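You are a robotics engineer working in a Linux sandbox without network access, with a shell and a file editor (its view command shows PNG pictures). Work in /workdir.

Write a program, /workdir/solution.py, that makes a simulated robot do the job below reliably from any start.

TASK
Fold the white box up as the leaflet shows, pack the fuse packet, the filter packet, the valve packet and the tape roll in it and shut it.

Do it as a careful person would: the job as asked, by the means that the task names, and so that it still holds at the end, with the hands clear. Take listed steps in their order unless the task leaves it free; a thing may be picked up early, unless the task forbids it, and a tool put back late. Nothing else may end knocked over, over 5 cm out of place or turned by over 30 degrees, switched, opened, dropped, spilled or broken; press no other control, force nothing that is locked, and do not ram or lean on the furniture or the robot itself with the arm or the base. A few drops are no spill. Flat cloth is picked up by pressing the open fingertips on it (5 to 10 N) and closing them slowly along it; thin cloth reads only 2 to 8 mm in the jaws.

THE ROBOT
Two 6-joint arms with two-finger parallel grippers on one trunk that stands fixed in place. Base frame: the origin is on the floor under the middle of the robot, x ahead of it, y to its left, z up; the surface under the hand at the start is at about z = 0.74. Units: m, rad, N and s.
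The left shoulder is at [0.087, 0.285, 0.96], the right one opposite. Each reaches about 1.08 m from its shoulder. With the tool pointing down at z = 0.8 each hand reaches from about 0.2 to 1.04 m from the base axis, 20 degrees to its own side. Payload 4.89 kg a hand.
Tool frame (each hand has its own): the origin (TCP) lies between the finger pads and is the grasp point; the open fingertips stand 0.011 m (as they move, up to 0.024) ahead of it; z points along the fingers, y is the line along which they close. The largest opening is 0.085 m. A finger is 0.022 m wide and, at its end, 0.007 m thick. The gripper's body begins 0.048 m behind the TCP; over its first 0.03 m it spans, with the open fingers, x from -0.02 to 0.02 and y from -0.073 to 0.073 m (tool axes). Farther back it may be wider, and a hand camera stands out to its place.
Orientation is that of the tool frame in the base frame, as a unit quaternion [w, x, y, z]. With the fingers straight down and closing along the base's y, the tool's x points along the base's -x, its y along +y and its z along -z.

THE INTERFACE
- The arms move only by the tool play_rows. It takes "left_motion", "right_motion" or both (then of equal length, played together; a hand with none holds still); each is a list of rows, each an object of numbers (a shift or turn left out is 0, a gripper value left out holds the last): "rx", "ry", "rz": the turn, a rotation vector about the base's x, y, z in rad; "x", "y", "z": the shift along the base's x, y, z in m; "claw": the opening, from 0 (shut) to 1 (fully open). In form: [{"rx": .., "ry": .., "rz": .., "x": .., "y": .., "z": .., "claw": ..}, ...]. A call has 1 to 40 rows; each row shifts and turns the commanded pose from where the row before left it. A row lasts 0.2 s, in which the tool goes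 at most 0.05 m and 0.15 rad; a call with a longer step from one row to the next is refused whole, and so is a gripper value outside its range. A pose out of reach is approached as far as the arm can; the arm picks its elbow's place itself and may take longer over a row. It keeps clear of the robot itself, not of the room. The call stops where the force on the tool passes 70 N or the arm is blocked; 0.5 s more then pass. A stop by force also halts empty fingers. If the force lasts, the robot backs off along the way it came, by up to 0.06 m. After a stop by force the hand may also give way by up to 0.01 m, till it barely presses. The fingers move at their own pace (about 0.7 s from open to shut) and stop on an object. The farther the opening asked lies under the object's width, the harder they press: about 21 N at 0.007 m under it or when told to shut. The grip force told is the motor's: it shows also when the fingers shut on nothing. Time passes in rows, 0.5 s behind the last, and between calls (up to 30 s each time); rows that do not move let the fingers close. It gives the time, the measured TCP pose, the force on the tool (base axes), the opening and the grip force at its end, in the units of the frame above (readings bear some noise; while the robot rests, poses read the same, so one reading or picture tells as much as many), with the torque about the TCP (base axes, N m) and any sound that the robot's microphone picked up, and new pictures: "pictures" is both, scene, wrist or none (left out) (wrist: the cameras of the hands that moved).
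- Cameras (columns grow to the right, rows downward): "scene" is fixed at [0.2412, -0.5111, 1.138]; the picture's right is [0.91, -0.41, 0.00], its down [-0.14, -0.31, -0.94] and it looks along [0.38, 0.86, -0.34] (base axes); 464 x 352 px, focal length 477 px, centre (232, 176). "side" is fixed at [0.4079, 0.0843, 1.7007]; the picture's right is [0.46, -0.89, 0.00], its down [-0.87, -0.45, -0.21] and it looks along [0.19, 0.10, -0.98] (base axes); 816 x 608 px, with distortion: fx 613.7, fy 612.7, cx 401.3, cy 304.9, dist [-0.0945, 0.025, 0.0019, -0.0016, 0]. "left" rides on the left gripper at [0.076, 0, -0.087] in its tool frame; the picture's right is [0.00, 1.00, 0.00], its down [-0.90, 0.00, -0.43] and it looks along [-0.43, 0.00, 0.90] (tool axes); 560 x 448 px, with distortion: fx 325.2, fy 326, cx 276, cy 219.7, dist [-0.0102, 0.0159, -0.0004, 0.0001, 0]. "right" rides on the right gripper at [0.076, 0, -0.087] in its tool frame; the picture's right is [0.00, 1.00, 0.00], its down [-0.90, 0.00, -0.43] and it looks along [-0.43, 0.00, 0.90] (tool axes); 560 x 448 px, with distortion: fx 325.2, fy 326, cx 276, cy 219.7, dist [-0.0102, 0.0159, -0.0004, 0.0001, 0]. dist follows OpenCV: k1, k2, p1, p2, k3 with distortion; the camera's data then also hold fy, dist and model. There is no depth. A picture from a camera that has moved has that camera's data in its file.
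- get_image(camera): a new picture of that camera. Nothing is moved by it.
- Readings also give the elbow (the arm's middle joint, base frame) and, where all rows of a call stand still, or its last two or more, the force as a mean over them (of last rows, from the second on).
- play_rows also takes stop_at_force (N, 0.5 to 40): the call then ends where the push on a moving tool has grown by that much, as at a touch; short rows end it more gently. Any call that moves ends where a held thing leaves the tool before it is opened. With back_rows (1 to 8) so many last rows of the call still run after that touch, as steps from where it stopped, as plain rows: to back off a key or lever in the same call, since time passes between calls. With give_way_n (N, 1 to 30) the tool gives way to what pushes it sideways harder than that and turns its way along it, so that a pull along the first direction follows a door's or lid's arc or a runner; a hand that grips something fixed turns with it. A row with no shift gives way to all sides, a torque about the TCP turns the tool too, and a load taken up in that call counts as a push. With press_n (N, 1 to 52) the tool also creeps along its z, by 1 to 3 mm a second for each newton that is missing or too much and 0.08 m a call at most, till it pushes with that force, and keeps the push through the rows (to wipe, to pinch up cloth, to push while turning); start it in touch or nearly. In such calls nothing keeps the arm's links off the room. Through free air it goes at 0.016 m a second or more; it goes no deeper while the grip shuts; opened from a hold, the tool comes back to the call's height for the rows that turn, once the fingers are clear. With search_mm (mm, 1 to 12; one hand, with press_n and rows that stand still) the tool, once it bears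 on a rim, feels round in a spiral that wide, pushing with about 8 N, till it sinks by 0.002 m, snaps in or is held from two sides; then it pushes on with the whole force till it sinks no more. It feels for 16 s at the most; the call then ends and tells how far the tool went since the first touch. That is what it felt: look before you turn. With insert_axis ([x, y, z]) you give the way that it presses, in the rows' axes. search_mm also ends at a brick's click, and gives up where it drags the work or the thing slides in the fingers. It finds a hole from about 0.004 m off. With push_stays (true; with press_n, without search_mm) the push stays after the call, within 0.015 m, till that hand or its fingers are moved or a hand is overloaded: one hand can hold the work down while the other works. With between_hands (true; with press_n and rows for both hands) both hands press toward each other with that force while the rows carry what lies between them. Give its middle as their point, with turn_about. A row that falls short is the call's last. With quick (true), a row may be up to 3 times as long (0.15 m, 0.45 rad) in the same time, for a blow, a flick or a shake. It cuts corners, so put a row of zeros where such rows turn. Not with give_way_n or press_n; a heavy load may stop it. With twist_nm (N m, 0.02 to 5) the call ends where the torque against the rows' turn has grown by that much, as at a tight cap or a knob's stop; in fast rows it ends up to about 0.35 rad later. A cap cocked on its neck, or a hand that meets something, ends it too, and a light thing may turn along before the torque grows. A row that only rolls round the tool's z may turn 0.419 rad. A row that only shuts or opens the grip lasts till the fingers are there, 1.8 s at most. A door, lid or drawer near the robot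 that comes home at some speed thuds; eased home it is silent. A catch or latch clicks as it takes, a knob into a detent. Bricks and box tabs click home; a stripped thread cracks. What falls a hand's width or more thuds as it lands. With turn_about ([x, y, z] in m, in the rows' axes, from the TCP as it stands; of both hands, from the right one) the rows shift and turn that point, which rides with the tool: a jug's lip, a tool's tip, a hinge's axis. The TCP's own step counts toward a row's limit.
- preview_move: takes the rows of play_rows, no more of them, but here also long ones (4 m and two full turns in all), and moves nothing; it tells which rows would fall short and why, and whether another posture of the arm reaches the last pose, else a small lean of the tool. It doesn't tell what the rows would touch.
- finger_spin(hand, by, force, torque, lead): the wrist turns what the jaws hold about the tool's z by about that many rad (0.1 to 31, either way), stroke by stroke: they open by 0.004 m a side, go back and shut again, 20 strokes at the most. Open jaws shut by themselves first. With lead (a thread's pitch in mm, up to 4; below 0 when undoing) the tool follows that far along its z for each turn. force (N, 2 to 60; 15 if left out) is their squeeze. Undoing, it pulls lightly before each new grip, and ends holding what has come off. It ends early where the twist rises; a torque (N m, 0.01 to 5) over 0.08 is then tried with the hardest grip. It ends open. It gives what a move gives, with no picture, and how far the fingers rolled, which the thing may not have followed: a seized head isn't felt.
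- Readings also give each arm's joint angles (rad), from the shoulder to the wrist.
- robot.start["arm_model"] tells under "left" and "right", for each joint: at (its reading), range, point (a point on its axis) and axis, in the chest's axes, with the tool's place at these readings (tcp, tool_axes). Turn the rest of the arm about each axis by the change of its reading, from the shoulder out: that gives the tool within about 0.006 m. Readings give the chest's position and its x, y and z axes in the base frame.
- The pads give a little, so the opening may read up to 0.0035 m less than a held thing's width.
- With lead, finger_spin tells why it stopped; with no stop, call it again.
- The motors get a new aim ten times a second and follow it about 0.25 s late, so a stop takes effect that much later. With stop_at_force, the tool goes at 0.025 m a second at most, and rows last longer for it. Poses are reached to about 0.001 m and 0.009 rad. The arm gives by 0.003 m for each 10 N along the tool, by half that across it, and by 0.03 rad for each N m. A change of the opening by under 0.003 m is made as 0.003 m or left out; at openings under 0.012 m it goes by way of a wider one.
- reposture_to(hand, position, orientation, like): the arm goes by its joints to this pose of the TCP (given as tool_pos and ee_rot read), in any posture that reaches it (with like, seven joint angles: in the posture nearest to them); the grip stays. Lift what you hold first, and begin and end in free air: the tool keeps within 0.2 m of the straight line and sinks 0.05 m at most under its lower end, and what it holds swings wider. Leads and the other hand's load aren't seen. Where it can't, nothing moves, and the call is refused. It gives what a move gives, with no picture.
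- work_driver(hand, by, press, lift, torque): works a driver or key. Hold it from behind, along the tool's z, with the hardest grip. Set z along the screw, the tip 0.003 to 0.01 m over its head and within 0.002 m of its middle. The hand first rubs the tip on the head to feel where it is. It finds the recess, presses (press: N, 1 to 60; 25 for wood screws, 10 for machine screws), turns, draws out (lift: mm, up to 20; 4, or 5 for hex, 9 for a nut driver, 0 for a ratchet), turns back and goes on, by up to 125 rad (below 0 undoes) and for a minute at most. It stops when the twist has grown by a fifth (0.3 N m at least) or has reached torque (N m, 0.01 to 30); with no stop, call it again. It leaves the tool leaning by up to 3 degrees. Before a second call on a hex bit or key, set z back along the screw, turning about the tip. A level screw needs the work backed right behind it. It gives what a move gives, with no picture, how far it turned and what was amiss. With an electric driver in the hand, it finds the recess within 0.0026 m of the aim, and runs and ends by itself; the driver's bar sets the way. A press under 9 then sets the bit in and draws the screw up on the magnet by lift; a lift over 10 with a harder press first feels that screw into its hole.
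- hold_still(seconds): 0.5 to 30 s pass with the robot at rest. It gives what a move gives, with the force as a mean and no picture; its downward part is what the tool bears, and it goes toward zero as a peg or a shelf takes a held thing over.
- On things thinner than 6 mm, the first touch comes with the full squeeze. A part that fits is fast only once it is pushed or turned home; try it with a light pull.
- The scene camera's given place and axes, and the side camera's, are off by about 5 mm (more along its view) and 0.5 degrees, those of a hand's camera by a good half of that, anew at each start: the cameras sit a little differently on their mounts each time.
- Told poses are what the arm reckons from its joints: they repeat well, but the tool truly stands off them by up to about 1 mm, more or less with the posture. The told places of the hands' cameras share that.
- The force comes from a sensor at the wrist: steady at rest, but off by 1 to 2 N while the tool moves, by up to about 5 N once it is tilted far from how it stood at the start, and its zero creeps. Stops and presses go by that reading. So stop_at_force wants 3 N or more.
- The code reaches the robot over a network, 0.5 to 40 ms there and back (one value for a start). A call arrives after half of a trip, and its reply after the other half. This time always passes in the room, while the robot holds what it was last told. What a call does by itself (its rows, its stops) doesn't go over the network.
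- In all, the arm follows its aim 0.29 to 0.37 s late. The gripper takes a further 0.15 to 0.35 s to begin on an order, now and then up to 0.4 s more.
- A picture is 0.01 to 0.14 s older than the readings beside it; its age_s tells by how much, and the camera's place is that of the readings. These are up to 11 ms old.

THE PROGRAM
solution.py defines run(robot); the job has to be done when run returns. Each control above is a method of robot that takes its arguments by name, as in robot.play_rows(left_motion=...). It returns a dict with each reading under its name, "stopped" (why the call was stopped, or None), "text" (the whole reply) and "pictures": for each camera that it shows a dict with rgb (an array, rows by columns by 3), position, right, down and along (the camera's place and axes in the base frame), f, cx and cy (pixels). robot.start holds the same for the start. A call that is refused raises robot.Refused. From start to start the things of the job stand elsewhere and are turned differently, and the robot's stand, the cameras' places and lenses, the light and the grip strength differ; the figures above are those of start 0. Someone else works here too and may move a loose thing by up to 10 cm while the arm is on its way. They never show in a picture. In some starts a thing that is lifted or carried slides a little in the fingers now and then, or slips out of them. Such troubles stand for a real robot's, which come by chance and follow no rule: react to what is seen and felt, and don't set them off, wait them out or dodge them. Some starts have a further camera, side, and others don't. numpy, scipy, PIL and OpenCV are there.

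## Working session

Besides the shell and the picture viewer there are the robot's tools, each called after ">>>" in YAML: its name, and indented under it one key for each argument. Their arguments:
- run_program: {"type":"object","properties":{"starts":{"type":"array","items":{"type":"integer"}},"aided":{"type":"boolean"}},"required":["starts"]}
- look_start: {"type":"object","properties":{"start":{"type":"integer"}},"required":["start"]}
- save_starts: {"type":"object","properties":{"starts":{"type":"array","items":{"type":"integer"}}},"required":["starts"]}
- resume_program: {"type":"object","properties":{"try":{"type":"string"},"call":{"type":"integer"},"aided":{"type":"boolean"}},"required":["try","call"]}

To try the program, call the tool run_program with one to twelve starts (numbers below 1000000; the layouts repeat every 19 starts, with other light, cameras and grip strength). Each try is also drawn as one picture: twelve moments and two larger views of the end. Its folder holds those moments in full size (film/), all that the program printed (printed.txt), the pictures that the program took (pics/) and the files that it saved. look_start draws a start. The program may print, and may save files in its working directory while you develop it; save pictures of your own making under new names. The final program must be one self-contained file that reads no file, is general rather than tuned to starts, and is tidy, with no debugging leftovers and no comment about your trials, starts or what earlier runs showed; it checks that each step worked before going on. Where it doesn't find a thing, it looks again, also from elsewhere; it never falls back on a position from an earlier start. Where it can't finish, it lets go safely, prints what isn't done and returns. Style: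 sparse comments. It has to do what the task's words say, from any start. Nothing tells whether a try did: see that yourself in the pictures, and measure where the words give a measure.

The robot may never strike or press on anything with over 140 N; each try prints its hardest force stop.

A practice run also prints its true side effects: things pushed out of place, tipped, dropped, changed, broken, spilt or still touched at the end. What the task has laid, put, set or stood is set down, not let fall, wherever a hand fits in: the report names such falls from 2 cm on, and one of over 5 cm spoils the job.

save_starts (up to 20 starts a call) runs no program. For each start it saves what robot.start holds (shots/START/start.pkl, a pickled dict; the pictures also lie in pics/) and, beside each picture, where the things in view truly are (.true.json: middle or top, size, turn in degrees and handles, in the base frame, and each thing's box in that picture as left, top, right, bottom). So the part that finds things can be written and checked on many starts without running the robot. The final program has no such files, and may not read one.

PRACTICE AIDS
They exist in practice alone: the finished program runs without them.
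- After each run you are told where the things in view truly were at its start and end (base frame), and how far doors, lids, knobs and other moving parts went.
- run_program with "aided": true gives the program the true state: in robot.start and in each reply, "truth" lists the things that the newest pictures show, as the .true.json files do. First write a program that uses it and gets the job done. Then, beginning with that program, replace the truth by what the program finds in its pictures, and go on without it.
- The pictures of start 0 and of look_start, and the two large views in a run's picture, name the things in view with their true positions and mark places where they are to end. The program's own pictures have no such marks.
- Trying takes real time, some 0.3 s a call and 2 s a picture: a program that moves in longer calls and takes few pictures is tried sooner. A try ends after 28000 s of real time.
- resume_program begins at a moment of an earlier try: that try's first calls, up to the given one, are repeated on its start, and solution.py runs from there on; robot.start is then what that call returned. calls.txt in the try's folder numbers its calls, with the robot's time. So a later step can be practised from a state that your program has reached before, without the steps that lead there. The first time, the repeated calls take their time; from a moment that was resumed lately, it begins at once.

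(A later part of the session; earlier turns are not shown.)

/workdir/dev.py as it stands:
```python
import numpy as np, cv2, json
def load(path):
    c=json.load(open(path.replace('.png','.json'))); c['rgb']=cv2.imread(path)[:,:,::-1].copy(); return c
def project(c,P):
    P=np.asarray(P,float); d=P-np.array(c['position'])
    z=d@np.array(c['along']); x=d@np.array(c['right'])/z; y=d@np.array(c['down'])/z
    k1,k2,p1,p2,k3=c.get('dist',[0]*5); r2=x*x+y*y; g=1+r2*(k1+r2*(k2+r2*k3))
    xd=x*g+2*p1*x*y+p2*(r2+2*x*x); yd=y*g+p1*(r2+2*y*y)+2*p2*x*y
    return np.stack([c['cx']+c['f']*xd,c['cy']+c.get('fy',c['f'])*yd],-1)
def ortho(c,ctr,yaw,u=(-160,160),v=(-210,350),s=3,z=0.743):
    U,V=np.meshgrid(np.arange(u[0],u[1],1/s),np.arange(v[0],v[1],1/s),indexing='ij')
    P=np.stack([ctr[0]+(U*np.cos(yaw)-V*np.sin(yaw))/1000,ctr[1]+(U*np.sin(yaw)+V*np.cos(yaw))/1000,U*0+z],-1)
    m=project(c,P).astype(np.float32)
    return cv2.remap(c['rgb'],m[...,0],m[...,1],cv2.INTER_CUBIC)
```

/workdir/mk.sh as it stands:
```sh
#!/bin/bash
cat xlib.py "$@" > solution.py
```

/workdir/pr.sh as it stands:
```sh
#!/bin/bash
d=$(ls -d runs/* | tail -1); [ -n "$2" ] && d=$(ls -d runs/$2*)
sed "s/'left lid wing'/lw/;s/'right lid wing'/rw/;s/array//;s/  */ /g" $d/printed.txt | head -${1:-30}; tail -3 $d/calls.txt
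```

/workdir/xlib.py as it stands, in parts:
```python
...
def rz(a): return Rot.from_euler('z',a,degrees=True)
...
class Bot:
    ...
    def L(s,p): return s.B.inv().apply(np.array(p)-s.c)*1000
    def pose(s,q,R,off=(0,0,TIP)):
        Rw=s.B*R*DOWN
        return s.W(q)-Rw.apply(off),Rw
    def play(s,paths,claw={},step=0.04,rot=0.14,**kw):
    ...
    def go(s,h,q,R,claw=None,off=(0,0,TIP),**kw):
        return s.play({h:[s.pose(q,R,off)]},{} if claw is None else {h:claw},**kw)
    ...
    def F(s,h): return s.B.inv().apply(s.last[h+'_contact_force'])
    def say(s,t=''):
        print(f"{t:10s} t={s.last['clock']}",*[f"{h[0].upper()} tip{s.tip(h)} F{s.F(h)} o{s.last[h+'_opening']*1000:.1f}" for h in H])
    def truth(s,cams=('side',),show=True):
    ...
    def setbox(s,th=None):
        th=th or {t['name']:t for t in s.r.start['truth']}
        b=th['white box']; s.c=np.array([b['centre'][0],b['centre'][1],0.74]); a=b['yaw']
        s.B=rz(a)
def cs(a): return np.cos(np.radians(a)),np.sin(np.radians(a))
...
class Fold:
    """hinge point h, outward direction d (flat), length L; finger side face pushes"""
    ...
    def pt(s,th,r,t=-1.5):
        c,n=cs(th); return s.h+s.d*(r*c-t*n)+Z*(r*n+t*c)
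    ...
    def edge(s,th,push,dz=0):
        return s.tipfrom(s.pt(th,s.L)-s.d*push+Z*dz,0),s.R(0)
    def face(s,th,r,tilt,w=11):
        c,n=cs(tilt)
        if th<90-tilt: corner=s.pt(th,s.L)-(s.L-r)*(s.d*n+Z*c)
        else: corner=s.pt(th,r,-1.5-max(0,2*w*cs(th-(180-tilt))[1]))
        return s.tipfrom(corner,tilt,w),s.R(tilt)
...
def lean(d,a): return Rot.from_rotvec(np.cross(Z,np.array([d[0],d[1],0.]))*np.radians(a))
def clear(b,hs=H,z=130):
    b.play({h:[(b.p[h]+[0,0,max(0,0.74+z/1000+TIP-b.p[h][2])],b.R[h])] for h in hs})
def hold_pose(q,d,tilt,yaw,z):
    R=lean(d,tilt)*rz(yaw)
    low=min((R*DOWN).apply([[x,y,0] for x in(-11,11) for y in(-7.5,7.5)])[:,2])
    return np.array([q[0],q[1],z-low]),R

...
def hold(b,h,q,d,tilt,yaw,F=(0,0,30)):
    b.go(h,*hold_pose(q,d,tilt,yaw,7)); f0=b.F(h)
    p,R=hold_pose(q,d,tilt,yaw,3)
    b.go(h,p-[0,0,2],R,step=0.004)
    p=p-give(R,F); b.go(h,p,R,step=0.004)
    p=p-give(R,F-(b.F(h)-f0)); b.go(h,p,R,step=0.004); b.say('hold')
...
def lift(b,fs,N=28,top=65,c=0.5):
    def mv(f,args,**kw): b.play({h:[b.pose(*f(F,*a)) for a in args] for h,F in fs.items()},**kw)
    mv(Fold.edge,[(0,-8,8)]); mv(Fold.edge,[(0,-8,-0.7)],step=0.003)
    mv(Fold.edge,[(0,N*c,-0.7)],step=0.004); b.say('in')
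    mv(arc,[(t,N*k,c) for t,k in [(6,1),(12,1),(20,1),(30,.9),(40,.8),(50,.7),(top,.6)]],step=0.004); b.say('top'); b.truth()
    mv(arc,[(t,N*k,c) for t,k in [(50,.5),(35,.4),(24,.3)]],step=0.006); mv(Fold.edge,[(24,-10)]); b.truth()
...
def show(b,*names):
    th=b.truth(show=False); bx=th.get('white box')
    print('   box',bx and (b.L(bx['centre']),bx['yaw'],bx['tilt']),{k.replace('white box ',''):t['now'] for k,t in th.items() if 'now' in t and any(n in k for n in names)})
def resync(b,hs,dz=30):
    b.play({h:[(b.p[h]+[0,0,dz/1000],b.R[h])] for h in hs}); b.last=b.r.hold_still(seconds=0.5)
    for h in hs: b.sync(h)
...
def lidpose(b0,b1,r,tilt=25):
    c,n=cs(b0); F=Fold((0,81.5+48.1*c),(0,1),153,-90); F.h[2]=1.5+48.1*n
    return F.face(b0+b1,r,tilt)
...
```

```bash
cd /workdir && ./pr.sh 7
```

```text
 t=473.7 L tip[ 1.1 85.5 65.1] F[-1. 8.4 6.5] o0.0 R tip[ 0.5 15.1 5.9] F[ 0.3 0.3 21.3] o0.0
 box (([0., 0., 1.]), 0.0, 0) {'lid': 19.7, 'back wall': 90.8, 'right back ear': 96.4, 'left back ear': 96.5}
 box (([0., 0., 1.]), 0.0, 0) {'lid flap': 98.4, 'back wall': 42.6, 'left back ear': 94.2, 'right back ear': 92.7, 'lid': 7.1}
fuse packet t=497.9 L tip[224.7 526.6 3.3] F[ 0.1 -0.1 -0.3] o34.4 R tip[ 0.1 -260.7 160.4] F[0.2 0.2 0.8] o0.0
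weight [1. 1. 2.]
 t=508.0 L tip[-31.5 36.2 6.2] F[ 0.7 -0.4 1.4] o34.4 R tip[ 0.3 -260.4 160.7] F[0.2 0.2 0.8] o0.0
filter packet t=518.2 L tip[268.9 303. 2.5] F[0.7 0. 0.1] o39.2 R tip[ 0.3 -260.4 160.7] F[ 0.2 -0.7 1.2] o0.0
354 566.4 s play_rows
355 566.5 s get_image
356 566.5 s get_image
```

View /workdir/runs/036_start0/film.png

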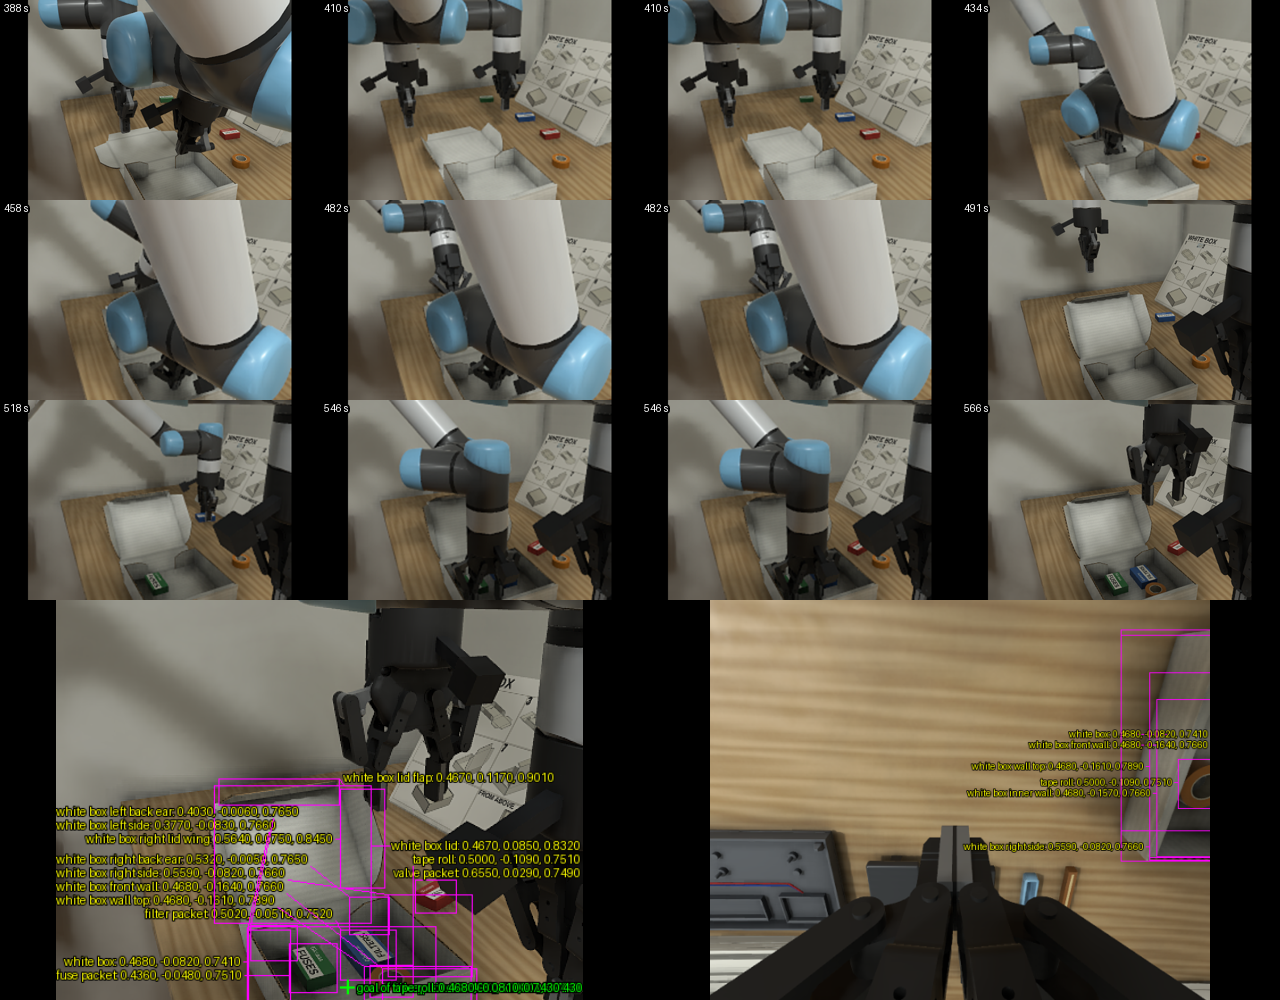

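```bash
cd /workdir && cat >> xlib.py <<'EOF'
def wingpose(su,b0,b1,w,r=112,rw=22,tilt=12,push=0):
    c,n=cs(b0); hg=np.array([0,81.5+48.1*c,1.5+48.1*n]); c,n=cs(b0+b1); a=np.array([0,c,n]); d=np.array([0,-n,c]); e=np.array([su,0,0.])
    c,n=cs(w); P=hg+a*r+e*(87+rw*c+1.5*n-push)+d*(rw*n-1.5*c)
    R=lean((su,0),tilt)*rz(180 if su>0 else 0)
    return P-(lean((su,0),tilt)).apply([-11*su,-7.5,0]),R
EOF
cat > e12.py <<'EOF'
def run(robot):
    b=Bot(robot); b.c=np.array([0.468,-0.082,0.74]); b.B=rz(0); h='left'
    N=('back wall','lid')
    q=b.L((0.655,0.029,0.74)); a=19; w=36; s=(-33,-24)
    b.go(h,(q[0],q[1],200),rz(a),claw=(w+22)/85); b.go(h,(q[0],q[1],3),rz(a),step=0.025)
    b.go(h,(q[0],q[1],3),rz(a),claw=0); b.go(h,(q[0],q[1]-60,75),rz(a))
    b.go(h,(s[0],s[1],75),rz(90)); b.go(h,(*s,6.5),rz(90),step=0.015); b.say()
    b.go(h,(*s,6.5),rz(90),claw=(w+8)/85); b.go(h,(s[0],s[1]-10,200),rz(90)); b.go(h,(0,260,200),rz(0),claw=0)
    p,R=lidpose(42,7,120); b.go(h,p+[0,40,30],R)
    b.go('right',(0,-78,80),lean((0,-1),42),claw=0)
    p,R=hold_pose((0,-78+7.5*.74),(0,-1),42,0,51)
    b.go('right',p+[0,0,4],R); b.go('right',p-[0,0,9],R,step=0.003); b.say('hold'); show(b,*N)
    b.play({h:[b.pose(*lidpose(*x)) for x in [(42,7,120),(65,12,125),(85,18,125),(90,30,125),(90,45,125),(90,56,125)]]},step=0.015); b.say(); show(b,*N)
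    b.last=robot.hold_still(seconds=4)
    b.play({h:[b.pose(*lidpose(*x)) for x in [(85,45,125),(65,35,125),(45,20,125)]]},step=0.02); show(b,*N)
    b.go('right',p+[0,0,20],R,step=0.01); show(b,*N)
    b.go('right',(-150,-100,120),lean((-1,0),12))
    b.play({'left':[b.pose((120,230,170),rz(0)),b.pose((150,200,170),rz(90)),b.pose(*wingpose(1,45,15,55,push=-25))],'right':[b.pose((-160,0,150),lean((-1,0),12)),b.pose((-160,100,150),lean((-1,0),12)),b.pose(*wingpose(-1,45,15,55,push=-25))]}); b.say(); show(b,*N)
    print(b.last['left_joint angles'],b.last['right_joint angles'])
    robot.get_image(camera='scene')
EOF
./mk.sh e12.py
```

```text
(no output)
```

>>> resume_program:
  try: "036_start0"
  call: 354
  aided: true

```text
start 0: the program ran to its end; ended at 617 s after 25 calls; force stops 0; side effects: none; picture: runs/037_start0/film.png
truly, at the start (base frame, m): white box middle [0.522, 0.152, 0.741], turned 6.0 degrees; fuse packet middle [0.692, 0.445, 0.748], turned 167.0 degrees; white box inside top [0.522, 0.154, 0.743], turned 6.0 degrees; filter packet middle [0.735, 0.221, 0.749], turned -12.0 degrees; valve packet middle [0.734, 0.082, 0.749], turned -7.0 degrees; tape roll middle [0.668, -0.051, 0.748], turned -104.0 degrees; white box inner wall middle [0.538, -0.007, 0.741], turned to 0.0 degrees (shut 90.0, open 0.0); white box wall top middle [0.535, 0.02, 0.741], turned to -0.0 degrees (shut 90.0, open 0.0); white box lid middle [0.502, 0.357, 0.741], turned to 0.0 degrees (shut 90.0, open 0.0); white box front wall middle [0.532, 0.047, 0.741], turned to -0.0 degrees (shut 90.0, open 0.0); white box lid flap middle [0.493, 0.453, 0.741], turned to 0.0 degrees (shut 90.0, open 0.0); white box right lid wing middle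 [0.607, 0.371, 0.741], turned to 0.0 degrees (shut 90.0, open 0.0); white box back wall middle [0.512, 0.257, 0.741], turned to -0.0 degrees (shut 90.0, open 0.0); white box left lid wing middle [0.397, 0.35, 0.741], turned to 0.0 degrees (shut 90.0, open 0.0); white box right front ear middle [0.647, 0.056, 0.741], turned to -0.0 degrees (shut 90.0, open 0.0); white box left front ear middle [0.417, 0.034, 0.741], turned to -0.0 degrees (shut 90.0, open 0.0)
truly, at the end (base frame, m): white box middle [0.468, -0.079, 0.741], turned 0.0 degrees; fuse packet middle [0.436, -0.046, 0.751], turned -90.0 degrees; white box inside top [0.468, -0.078, 0.743], turned 0.0 degrees; filter packet middle [0.501, -0.048, 0.752], turned 88.0 degrees; valve packet middle [0.436, -0.125, 0.752], turned 95.0 degrees; tape roll middle [0.464, -0.098, 0.763], turned -53.0 degrees; white box left lid wing middle [0.369, 0.041, 0.857], turned to 47.3 degrees (shut 90.0, open 0.0); white box right lid wing middle [0.568, 0.041, 0.857], turned to 46.5 degrees (shut 90.0, open 0.0); white box lid flap middle [0.468, 0.053, 0.927], turned to 98.4 degrees (shut 90.0, open 0.0); white box lid middle [0.468, 0.053, 0.851], turned to 28.3 degrees (shut 90.0, open 0.0); white box left back ear middle [0.404, -0.003, 0.765], turned to 94.2 degrees (shut 90.0, open 0.0); white box right back ear middle [0.532, -0.002, 0.765], turned to 92.7 degrees (shut 90.0, open 0.0); white box left side middle [0.377, -0.08, 0.766], turned to 90.4 degrees (shut 90.0, open 0.0); white box back wall middle [0.468, 0.018, 0.759], turned to 47.4 degrees (shut 90.0, open 0.0); white box right side middle [0.56, -0.079, 0.766], turned to 90.8 degrees (shut 90.0, open 0.0); white box wall top middle [0.469, -0.158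, 0.789], turned to 92.5 degrees (shut 90.0, open 0.0)
truly, parts that move: white box inner wall turns from 90 (shut) to 0 (open) degrees: 0 at the start, 0 to 86.7 on the way, 86.7 at the end; white box wall top turns from 90 (shut) to 0 (open) degrees: -0 at the start, -0 to 93.1 on the way, 92.5 at the end; white box lid turns from 90 (shut) to 0 (open) degrees: 0 at the start, -1 to 55.1 on the way, 28.3 at the end; white box front wall turns from 90 (shut) to 0 (open) degrees: -0 at the start, -0 to 89.6 on the way, 89.4 at the end; white box lid flap turns from 90 (shut) to 0 (open) degrees: 0 at the start, 0 to 98.5 on the way, 98.4 at the end; white box right lid wing turns from 90 (shut) to 0 (open) degrees: 0 at the start, 0 to 58.4 on the way, 46.5 at the end; white box back wall turns from 90 (shut) to 0 (open) degrees: -0 at the start, -0 to 91.2 on the way, 47.4 at the end; white box left lid wing turns from 90 (shut) to 0 (open) degrees: 0 at the start, 0 to 59.5 on the way, 47.3 at the end
           t=579.5 L tip[-32.1 -24.7  12.9] F[-3.5  1.9 14.6] o37.3 R tip[  -0.  -260.4  160.6] F[ 0.1 -1.1  0.2] o0.0
hold       t=593.5 L tip[ -0.5 254.4 144.1] F[-1.6  0.9 -0.1] o0.0 R tip[  0.5 -72.8  52. ] F[-1.3  0.9 17.9] o0.0
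   box (array([0., 3., 1.]), 0.0, 0) {'lid flap': 98.4, 'lid': 6.2, 'left lid wing': 59.4, 'right lid wing': 58.4}
           t=598.8 L tip[ -0.4 -10.9 117.3] F[-0.5  3.8  1.9] o0.0 R tip[  0.7 -73.3  52. ] F[-0.8 -0.8 17.8] o0.0
   box (array([0., 3., 3.]), 0.0, 1) {'lid': 54.5, 'lid flap': 98.4, 'left lid wing': 37.5, 'right lid wing': 37.7, 'back wall': 91.2}
   box (array([1., 3., 1.]), 0.0, 0) {'lid flap': 98.4, 'lid': 28.4, 'left lid wing': 47.3, 'right lid wing': 46.5, 'back wall': 47.6}
   box (array([0., 3., 1.]), 0.0, 0) {'lid flap': 98.4, 'lid': 28.3, 'left lid wing': 47.3, 'right lid wing': 46.5, 'back wall': 47.4}
   >> left hand out of reach, approached as far as the arm can: row 34 (row 34: joint 6 at its end (1 is at the shoulder); short by 0.005 m and 0.14 rad)
           t=616.7 L tip[139.8 173.7 146.8] F[0.3 0.2 0.1] o0.0 R tip[-140.4  151.5  141.7] F[-0.5 -0.6  0.4] o0.0
   box (array([0., 3., 1.]), 0.0, 0) {'left lid wing': 47.3, 'right lid wing': 46.5, 'lid flap': 98.4, 'lid': 28.3, 'back wall': 47.4}
[0.319, 0.518, 0.0, 1.485, 1.845, 1.55, 3.063] [0.908, 0.26, 0.0, 1.976, 2.365, 1.737, 0.899]
```

```bash
cd /workdir && ./pr.sh 2
```

```text
 t=579.5 L tip[-32.1 -24.7 12.9] F[-3.5 1.9 14.6] o37.3 R tip[ -0. -260.4 160.6] F[ 0.1 -1.1 0.2] o0.0
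hold t=593.5 L tip[ -0.5 254.4 144.1] F[-1.6 0.9 -0.1] o0.0 R tip[ 0.5 -72.8 52. ] F[-1.3 0.9 17.9] o0.0
377 616.7 s play_rows
378 616.7 s get_image
379 616.8 s get_image
```

View /workdir/runs/037_start0/film.png

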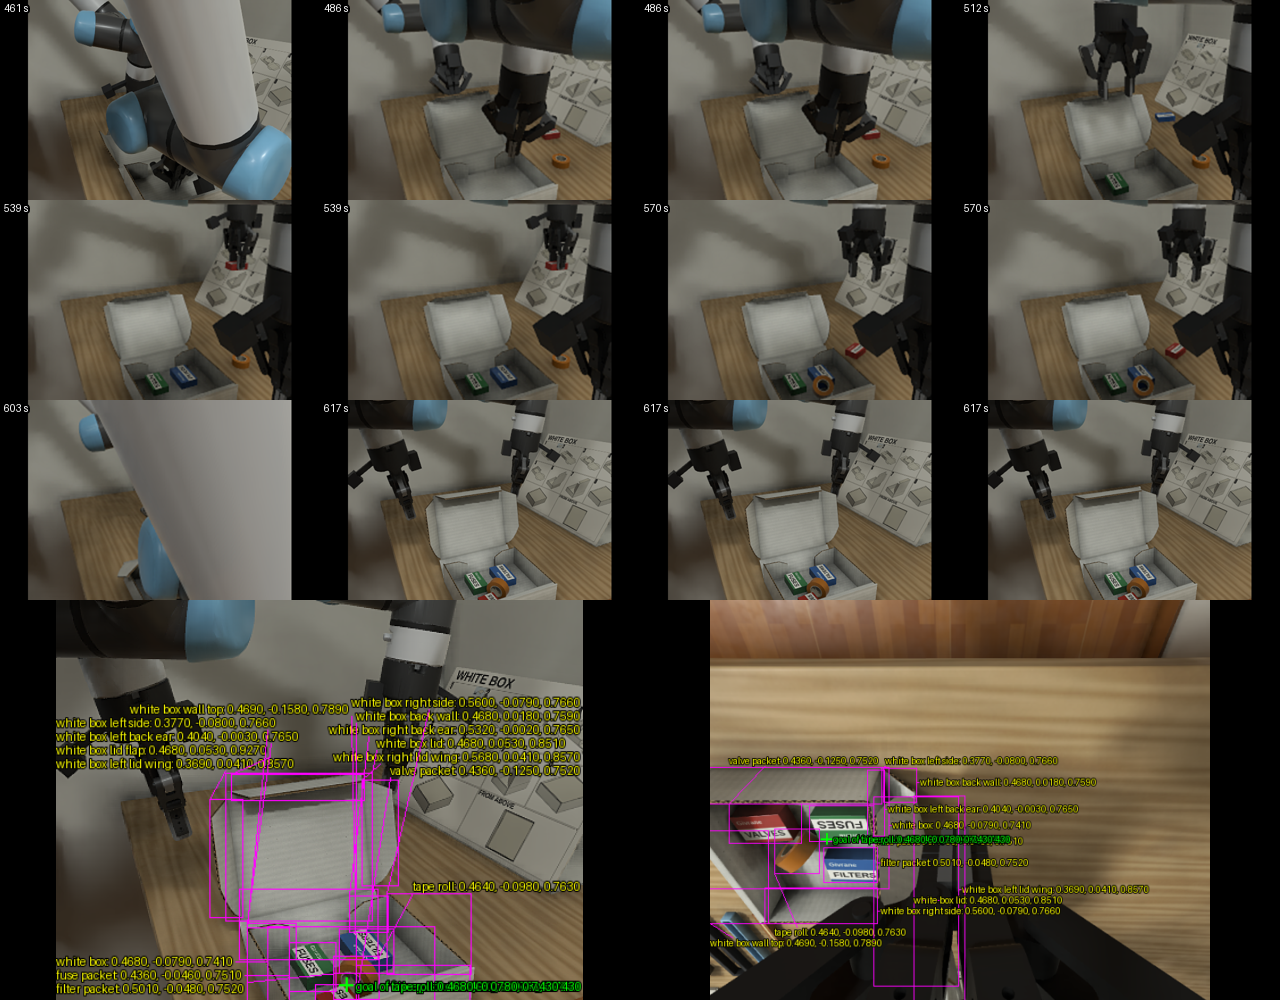

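```bash
cd /workdir && python3 - <<'EOF'
from dev import *
c=load('shots/0/pics/000_side.png')
im=ortho(c,(0.522,0.152),np.radians(5.6),u=(-160,160),v=(-210,350),s=2.8)
im=(255*(im/255.)**0.7).astype(np.uint8)[:,:,::-1].copy()
for v in range(-200,350,20): cv2.line(im,(int((v+210)*2.8),0),(int((v+210)*2.8),12),(0,255,255),1); cv2.putText(im,str(v),(int((v+210)*2.8)-12,24),0,0.35,(0,255,255),1)
for u in range(-160,160,20): cv2.line(im,(0,int((u+160)*2.8)),(12,int((u+160)*2.8)),(0,255,255),1); cv2.putText(im,str(u),(14,int((u+160)*2.8)+4),0,0.35,(0,255,255),1)
cv2.imwrite('v/m.jpg',im,[1,90])
EOF
```

```text
(no output)
```

View /workdir/v/m.jpg

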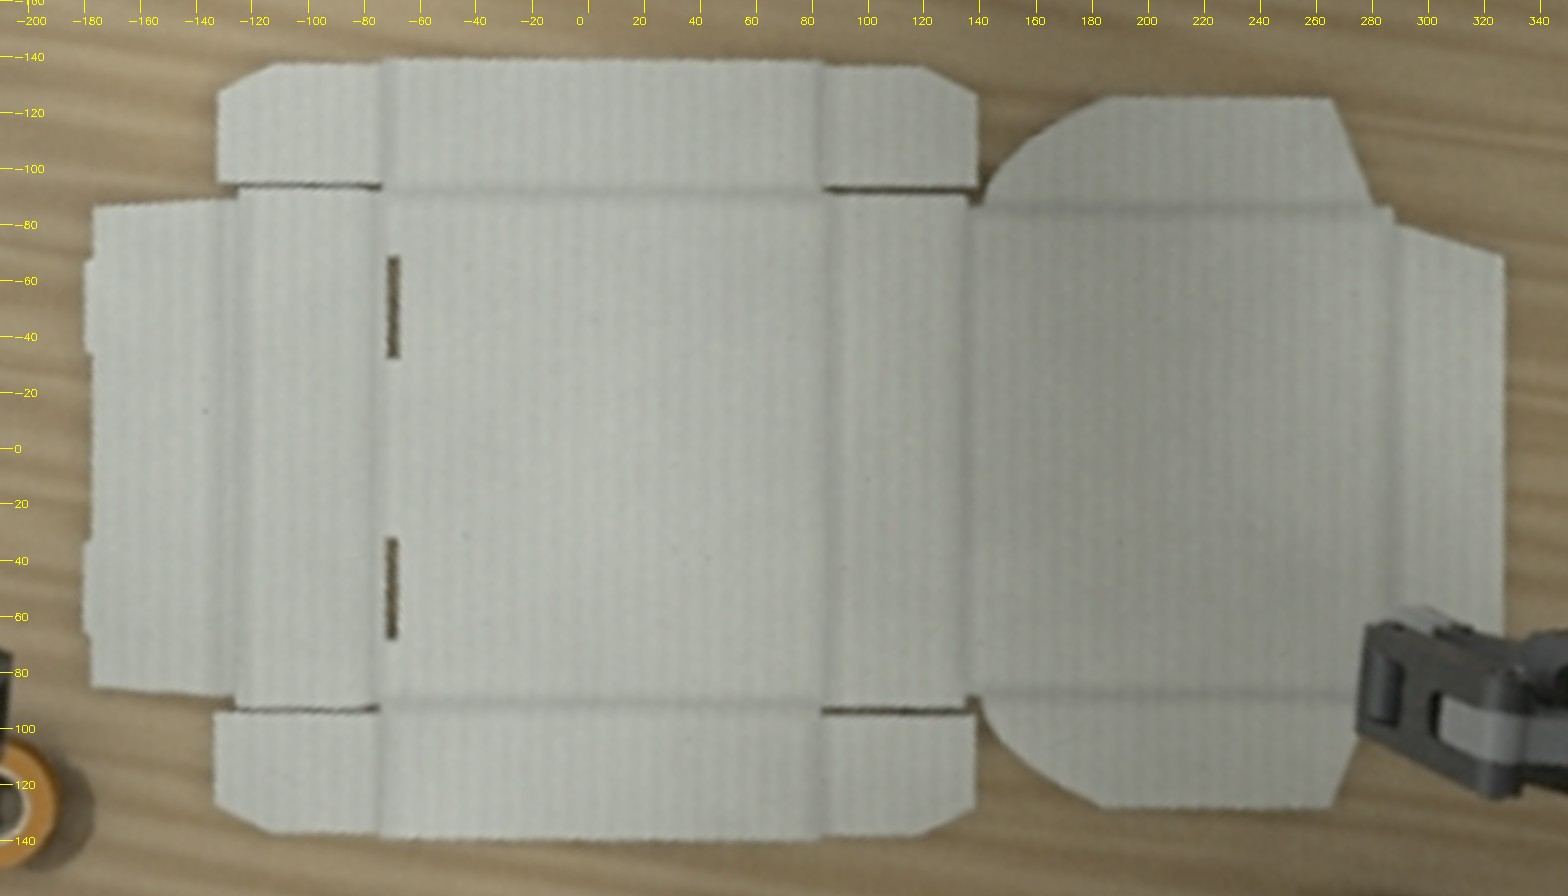

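```bash
cd /workdir && sed -i "s/R=lean((su,0),tilt)\*rz(180 if su>0 else 0)/R=lean((su,0),tilt)*rz(-179 if su>0 else 0)/" xlib.py && cat > e12.py <<'EOF'
def run(robot):
    b=Bot(robot); b.c=np.array([0.468,-0.082,0.74]); b.B=rz(0); h='left'
    N=('back wall','lid')
    b.go(h,(0,330,140),rz(-45),claw=0)
    p,R=lidpose(7,-1,145); b.go(h,p+[0,15,60],R); b.go(h,p+[0,8,0],R)
    b.play({h:[b.pose(*lidpose(*x)) for x in [(8,0,145),(15,8,140),(22,14,135),(35,20,130),(52,24,125),(66,24,90),(80,22,45),(90,18,20),(93,16,18)]]},step=0.015); b.say(); show(b,*N)
    b.last=robot.hold_still(seconds=4)
    b.play({h:[b.pose(*lidpose(*x)) for x in [(75,16,40),(60,14,80),(40,6,120)]]},step=0.015)
    resync(b,['right'],30); b.go('right',(0,-30,80),lean((0,-1),25)*rz(45))
    b.go('right',(0,-78,80),lean((0,-1),42),claw=0)
    p,R=hold_pose((0,-78+7.5*.74),(0,-1),42,0,51)
    b.go('right',p+[0,0,4],R); b.go('right',p-[0,0,9],R,step=0.003); b.say('hold'); show(b,*N)
    b.play({h:[b.pose(*lidpose(*x)) for x in [(42,7,120),(65,12,125),(85,18,125),(90,30,125),(90,46,125)]]},step=0.015); b.say(); show(b,*N)
    b.last=robot.hold_still(seconds=4)
    b.play({h:[b.pose(*lidpose(*x)) for x in [(85,40,125),(65,30,125),(42,15,125)]]},step=0.02); show(b,*N)
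    b.go('right',p+[0,0,20],R,step=0.01); show(b,*N)
    b.go('right',(-150,-100,120),lean((-1,0),12))
    b.play({'left':[b.pose((120,240,170),rz(-120)),b.pose((150,200,170),rz(-150)),b.pose(*wingpose(1,40,12,55,push=-25)),b.pose(*wingpose(1,40,12,55))],'right':[b.pose((-160,0,150),lean((-1,0),12)),b.pose((-160,100,150),lean((-1,0),12)),b.pose(*wingpose(-1,40,12,55,push=-25)),b.pose(*wingpose(-1,40,12,55))]}); b.say(); show(b,*N)
    S={'left':1,'right':-1}
    for x,push in [((60,27,58),0),((75,32,58),0),((80,35,75),1),((82,36,90),2),((84,37,100),2),((90,45,100),2),((90,55,100),2),((90,65,100),2),((90,75,100),2)]:
        b.play({h:[b.pose(*wingpose(s,*x,push=push))] for h,s in S.items()},step=0.008); b.say(str(x)); show(b,*N)
    robot.get_image(camera='scene')
EOF
./mk.sh e12.py
```

```text
(no output)
```

>>> resume_program:
  try: "035_start0"
  call: 298
  aided: true

```text
start 0: the program ran to its end; ended at 521 s after 43 calls; force stops 0; side effects: spares box lid is still touched; spares box flap is still touched; spares box right dust is still touched; spares box left dust is still touched; picture: runs/038_start0/film.png
truly, at the start (base frame, m): white box middle [0.522, 0.152, 0.741], turned 6.0 degrees; fuse packet middle [0.692, 0.445, 0.748], turned 167.0 degrees; white box inside top [0.522, 0.154, 0.743], turned 6.0 degrees; filter packet middle [0.735, 0.221, 0.749], turned -12.0 degrees; valve packet middle [0.734, 0.082, 0.749], turned -7.0 degrees; tape roll middle [0.668, -0.051, 0.748], turned -104.0 degrees; white box inner wall middle [0.538, -0.007, 0.741], turned to 0.0 degrees (shut 90.0, open 0.0); white box wall top middle [0.535, 0.02, 0.741], turned to -0.0 degrees (shut 90.0, open 0.0); white box lid middle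 [0.502, 0.357, 0.741], turned to 0.0 degrees (shut 90.0, open 0.0); white box front wall middle [0.532, 0.047, 0.741], turned to -0.0 degrees (shut 90.0, open 0.0); white box lid flap middle [0.493, 0.453, 0.741], turned to 0.0 degrees (shut 90.0, open 0.0); white box right lid wing middle [0.607, 0.371, 0.741], turned to 0.0 degrees (shut 90.0, open 0.0); white box back wall middle [0.512, 0.257, 0.741], turned to -0.0 degrees (shut 90.0, open 0.0); white box left lid wing middle [0.397, 0.35, 0.741], turned to 0.0 degrees (shut 90.0, open 0.0); white box right front ear middle [0.647, 0.056, 0.741], turned to -0.0 degrees (shut 90.0, open 0.0); white box left front ear middle [0.417, 0.034, 0.741], turned to -0.0 degrees (shut 90.0, open 0.0)
truly, at the end (base frame, m): white box middle [0.468, -0.156, 0.741], turned 0.0 degrees; fuse packet middle [0.692, 0.445, 0.748], turned 167.0 degrees; white box inside top [0.468, -0.154, 0.743], turned 0.0 degrees; filter packet middle [0.735, 0.221, 0.749], turned -12.0 degrees; tape roll middle [0.668, -0.051, 0.748], turned -104.0 degrees; white box left lid wing middle [0.383, -0.092, 0.837], turned to 96.2 degrees (shut 90.0, open 0.0); white box right lid wing middle [0.554, -0.092, 0.837], turned to 94.5 degrees (shut 90.0, open 0.0); white box left back ear middle [0.404, -0.082, 0.765], turned to 98.6 degrees (shut 90.0, open 0.0); white box right back ear middle [0.532, -0.082, 0.765], turned to 98.5 degrees (shut 90.0, open 0.0); white box right side middle [0.559, -0.156, 0.766], turned to 91.1 degrees (shut 90.0, open 0.0); white box left side middle [0.377, -0.156, 0.766], turned to 91.2 degrees (shut 90.0, open 0.0); white box lid middle [0.468, -0.074, 0.842], turned to 74.2 degrees (shut 90.0, open 0.0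); white box lid flap middle [0.468, -0.125, 0.899], turned to 98.4 degrees (shut 90.0, open 0.0); white box back wall middle [0.468, -0.057, 0.758], turned to 43.0 degrees (shut 90.0, open 0.0); white box wall top middle [0.468, -0.235, 0.789], turned to 93.0 degrees (shut 90.0, open 0.0); white box inner wall middle [0.468, -0.231, 0.766], turned to 86.2 degrees (shut 90.0, open 0.0)
truly, parts that move: white box inner wall turns from 90 (shut) to 0 (open) degrees: 0 at the start, 0 to 86.2 on the way, 86.2 at the end; white box wall top turns from 90 (shut) to 0 (open) degrees: -0 at the start, -0 to 93.1 on the way, 93 at the end; white box lid turns from 90 (shut) to 0 (open) degrees: 0 at the start, -1 to 80.1 on the way, 74.2 at the end; white box front wall turns from 90 (shut) to 0 (open) degrees: -0 at the start, -0 to 90.3 on the way, 89.4 at the end; white box lid flap turns from 90 (shut) to 0 (open) degrees: 0 at the start, 0 to 98.5 on the way, 98.4 at the end; white box right lid wing turns from 90 (shut) to 0 (open) degrees: 0 at the start, 0 to 100.5 on the way, 94.5 at the end; white box back wall turns from 90 (shut) to 0 (open) degrees: -0 at the start, -0 to 90.9 on the way, 43 at the end; white box left lid wing turns from 90 (shut) to 0 (open) degrees: 0 at the start, 0 to 100.9 on the way, 96.2 at the end
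5  128.5] F[ 0.  -0.3  0.3] o0.0
   box (array([ 0., -1.,  1.]), 0.0, 0) {'right lid wing': 58.4, 'left lid wing': 58.5, 'lid flap': 98.4, 'lid': 22.0, 'back wall': 46.0}
(60, 27, 58) t=510.5 L tip[111.6 101.  152.6] F[ 0.4  0.4 -0.4] o0.0 R tip[-110.6  101.2  152.8] F[-0.2  0.1 -0.2] o0.0
   box (array([  0., -30.,   3.]), 0.0, 1) {'right lid wing': 59.2, 'left lid wing': 58.9, 'lid flap': 98.4, 'lid': 22.0, 'back wall': 50.7}
(75, 32, 58) t=512.5 L tip[111.6  51.  146.7] F[-0.1  0.4  0.4] o0.0 R tip[-109.9   51.1  147.1] F[-0.4 -0.4  0.4] o0.0
   box (array([  0., -73.,   1.]), 0.0, 0) {'right lid wing': 59.0, 'left lid wing': 58.9, 'lid flap': 98.4, 'lid': 23.8, 'back wall': 53.0}
(80, 35, 75) t=513.8 L tip[104.8  30.7 138.1] F[2.7 0.2 1.3] o0.0 R tip[-103.8   30.7  138.6] F[-2.7  0.7  1.8] o0.0
   box (array([  0., -76.,   1.]), 0.0, 0) {'right lid wing': 69.3, 'left lid wing': 69.8, 'lid flap': 98.4, 'lid': 32.1, 'back wall': 54.8}
(82, 36, 90) t=514.9 L tip[100.2  24.  135.6] F[7.4 0.1 1.1] o0.0 R tip[-99.3  23.4 135.6] F[-6.8  0.8  2.5] o0.0
   box (array([  0., -76.,   1.]), 0.0, 0) {'left lid wing': 88.6, 'right lid wing': 87.0, 'lid flap': 98.4, 'lid': 38.8, 'back wall': 52.3}
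(84, 37, 100) t=515.9 L tip[ 98.9  17.8 132.2] F[12.6  0.1  0.8] o0.0 R tip[-97.5  17.6 131.7] F[-13.6   1.3   5. ] o0.0
   box (array([  0., -76.,   2.]), 0.0, 0) {'left lid wing': 96.7, 'right lid wing': 94.6, 'lid flap': 98.4, 'lid': 47.9, 'back wall': 48.1}
(90, 45, 100) t=517.4 L tip[ 98.9  -5.1 112.6] F[11.6  1.8  2.5] o0.0 R tip[-96.8  -6.3 110.8] F[-12.6   0.1   4.7] o0.0
   box (array([  0., -76.,   1.]), 0.0, 0) {'left lid wing': 99.5, 'right lid wing': 97.0, 'lid flap': 98.4, 'lid': 79.9, 'back wall': 34.7}
(90, 55, 100) t=518.6 L tip[ 96.3 -15.5  94.3] F[6.3 0.2 2.9] o0.0 R tip[-94.4 -15.7  93.1] F[-4.6 -0.5  1.7] o0.0
   box (array([  0., -76.,   1.]), 0.0, 0) {'left lid wing': 100.9, 'right lid wing': 100.5, 'lid': 80.1, 'lid flap': 98.4, 'back wall': 36.9}
(90, 65, 100) t=519.9 L tip[ 94.9 -22.2  74.7] F[2.9 0.9 1.2] o0.0 R tip[-93.6 -22.   73.8] F[-2.7  0.8  1.4] o0.0
   box (array([  0., -76.,   1.]), 0.0, 0) {'left lid wing': 98.7, 'right lid wing': 98.0, 'lid': 76.9, 'lid flap': 98.4, 'back wall': 39.7}
(90, 75, 100) t=521.2 L tip[ 94.7 -25.8  58. ] F[2.4 0.3 7.4] o0.0 R tip[-92.6 -24.9  57.9] F[-1.3 -1.2  9.8] o0.0
   box (array([  0., -74.,   1.]), 0.0, 0) {'left lid wing': 96.2, 'right lid wing': 94.4, 'lid': 74.3, 'lid flap': 98.4, 'back wall': 42.9}
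```

```bash
cd /workdir && ./pr.sh 18
```

```text
 t=473.7 L tip[ 1.1 85.5 65.1] F[-1. 8.4 6.5] o0.0 R tip[ 0.5 15.1 5.9] F[ 0.3 0.3 21.3] o0.0
 box (([0., 0., 1.]), 0.0, 0) {'lid': 19.7, 'back wall': 90.8, rw: 58.4}
hold t=489.2 L tip[ 0.5 221.4 107.3] F[-1.7 0.4 -0.7] o0.0 R tip[ 0.4 -72.5 52.1] F[-1.9 0.4 19.1] o0.0
 box (([0., 0., 1.]), 0.0, 0) {'lid flap': 98.4, 'lid': 7.0, rw: 58.4, lw: 59.5, 'back wall': 42.4}
 t=493.5 L tip[ 0.8 2.7 132.8] F[-0.8 1.9 0.7] o0.0 R tip[ 0.5 -72.7 52. ] F[-2. 0.4 19.2] o0.0
 box (([0., 0., 3.]), 0.0, 1) {'lid': 44.8, 'lid flap': 98.4, lw: 58.8, rw: 58.4, 'back wall': 90.6}
 box (([0., 0., 1.]), 0.0, 0) {'lid flap': 98.4, 'lid': 22.1, rw: 58.4, lw: 58.5, 'back wall': 46.3}
 box (([ 0., -1., 1.]), 0.0, 0) {'lid flap': 98.4, 'lid': 22.0, rw: 58.4, lw: 58.5, 'back wall': 46.0}
 t=507.6 L tip[113. 181.6 128.8] F[ 0. 0.4 -0.3] o0.0 R tip[-110.9 181.5 128.5] F[ 0. -0.3 0.3] o0.0
 box (([ 0., -1., 1.]), 0.0, 0) {rw: 58.4, lw: 58.5, 'lid flap': 98.4, 'lid': 22.0, 'back wall': 46.0}
(60, 27, 58) t=510.5 L tip[111.6 101. 152.6] F[ 0.4 0.4 -0.4] o0.0 R tip[-110.6 101.2 152.8] F[-0.2 0.1 -0.2] o0.0
 box (([ 0., -30., 3.]), 0.0, 1) {rw: 59.2, lw: 58.9, 'lid flap': 98.4, 'lid': 22.0, 'back wall': 50.7}
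(75, 32, 58) t=512.5 L tip[111.6 51. 146.7] F[-0.1 0.4 0.4] o0.0 R tip[-109.9 51.1 147.1] F[-0.4 -0.4 0.4] o0.0
 box (([ 0., -73., 1.]), 0.0, 0) {rw: 59.0, lw: 58.9, 'lid flap': 98.4, 'lid': 23.8, 'back wall': 53.0}
(80, 35, 75) t=513.8 L tip[104.8 30.7 138.1] F[2.7 0.2 1.3] o0.0 R tip[-103.8 30.7 138.6] F[-2.7 0.7 1.8] o0.0
 box (([ 0., -76., 1.]), 0.0, 0) {rw: 69.3, lw: 69.8, 'lid flap': 98.4, 'lid': 32.1, 'back wall': 54.8}
(82, 36, 90) t=514.9 L tip[100.2 24. 135.6] F[7.4 0.1 1.1] o0.0 R tip[-99.3 23.4 135.6] F[-6.8 0.8 2.5] o0.0
 box (([ 0., -76., 1.]), 0.0, 0) {lw: 88.6, rw: 87.0, 'lid flap': 98.4, 'lid': 38.8, 'back wall': 52.3}
339 521.2 s play_rows
340 521.2 s get_image
341 521.2 s get_image
```

```bash
cd /workdir
cat >> xlib.py <<'EOF'
def vpose(b0,b1,r,tilt,w=75):
    c,n=cs(b0); F=Fold((0,81.5+48.1*c),(0,1),153,0); F.h[2]=1.5+48.1*n
    th=b0+b1; c,n=cs(tilt); y=np.array([0,c,-n])
    if th<90-tilt: P=F.pt(th,153)-(153-r)*np.array([0,n,c])
    else: P=F.pt(th,r,-1.5-max(0,7.5*cs(th-(180-tilt))[1]))
    return P+y*(7.5+w/2),lean((0,1),tilt)
EOF
cat > e13.py <<'EOF'
def run(robot):
    b=Bot(robot); b.c=np.array([0.468,-0.082,0.74]); b.B=rz(0); h='left'
    clear(b,z=90)
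    I=Fold((0,282.6),(0,1),39.4,-90)
    b.play({'right':[b.pose(*hold_pose((0,175),(0,-1),25,0,90))],'left':[b.pose(*I.edge(0,-8,90))]})
    hold(b,'right',(0,175),(0,-1),25,0,F=(0,-5,48))
    lift(b,{'left':I},N=20,top=70,c=0.6)
    b.play({h:[b.pose(I.face(24,28,25)[0]+I.d*10,I.R(25))]})
    b.play({h:[b.pose(*I.face(t,r,k)) for t,r,k in [(24,28,25),(50,28,25),(70,28,25),(90,28,25),(108,28,25)]]},step=0.006)
    b.say('flap'); show(b,'flap')
    b.play({h:[b.pose(*I.face(t,r,k)) for t,r,k in [(80,28,25),(50,28,25),(20,28,25)]]},step=0.012); show(b,'flap')
    resync(b,['right'],20); clear(b,z=90)
    N=('back wall','lid')
    b.setbox(b.truth(show=False))
    def fp(th,f,z=12):
        c,n=cs(th); c2,n2=cs(th+f); return np.array([0,81.5+201.1*c+z*c2,1.5+201.1*n+z*n2]),lean((0,-1),th+f-90)
    b.play({'right':[b.pose(*hold_pose((0,15),(0,-1),20,90,100))],'left':[b.pose(*fp(0,62,70))]},claw={'left':0.4})
    hold(b,'right',(0,15),(0,-1),20,90,F=(0,0,20))
    b.go(h,*fp(0,62,20),step=0.02); b.go(h,*fp(0,62,20),claw=0); b.say('pinch'); show(b,*N)
    b.play({h:[b.pose(*fp(t,f,20)) for t,f in [(10,62),(20,62),(30,62),(45,62),(58,62)]]},step=0.012); show(b,*N)
    b.play({h:[b.pose(*fp(t,f,20)) for t,f in [(40,62),(22,62)]]},step=0.015)
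    b.go(h,*fp(22,62,20),claw=0.5); b.go(h,*fp(22,62,70)); b.say('let'); show(b,*N)
    b.go(h,(0,330,150),rz(-45),claw=0)
    p,R=lidpose(11,5,140); b.go(h,p+[0,50,60],R); b.go(h,p+[0,45,0],R)
    b.play({h:[b.pose(*lidpose(*x)) for x in [(12,5,135),(22,14,135),(35,20,130),(52,24,125),(66,24,90),(80,22,45),(90,18,20),(93,16,18)]]},step=0.015); b.say(); show(b,*N)
    b.last=robot.hold_still(seconds=4)
    b.play({h:[b.pose(*lidpose(*x)) for x in [(75,16,40),(60,14,80),(40,6,120)]]},step=0.015)
    p,R=lidpose(40,6,120); b.go(h,p+[0,60,0],R); show(b,*N)
    resync(b,['right'],30); b.go('right',(0,-30,80),lean((0,-1),25)*rz(90)); show(b,*N)
EOF
./mk.sh e13.py
```

```text
(no output)
```

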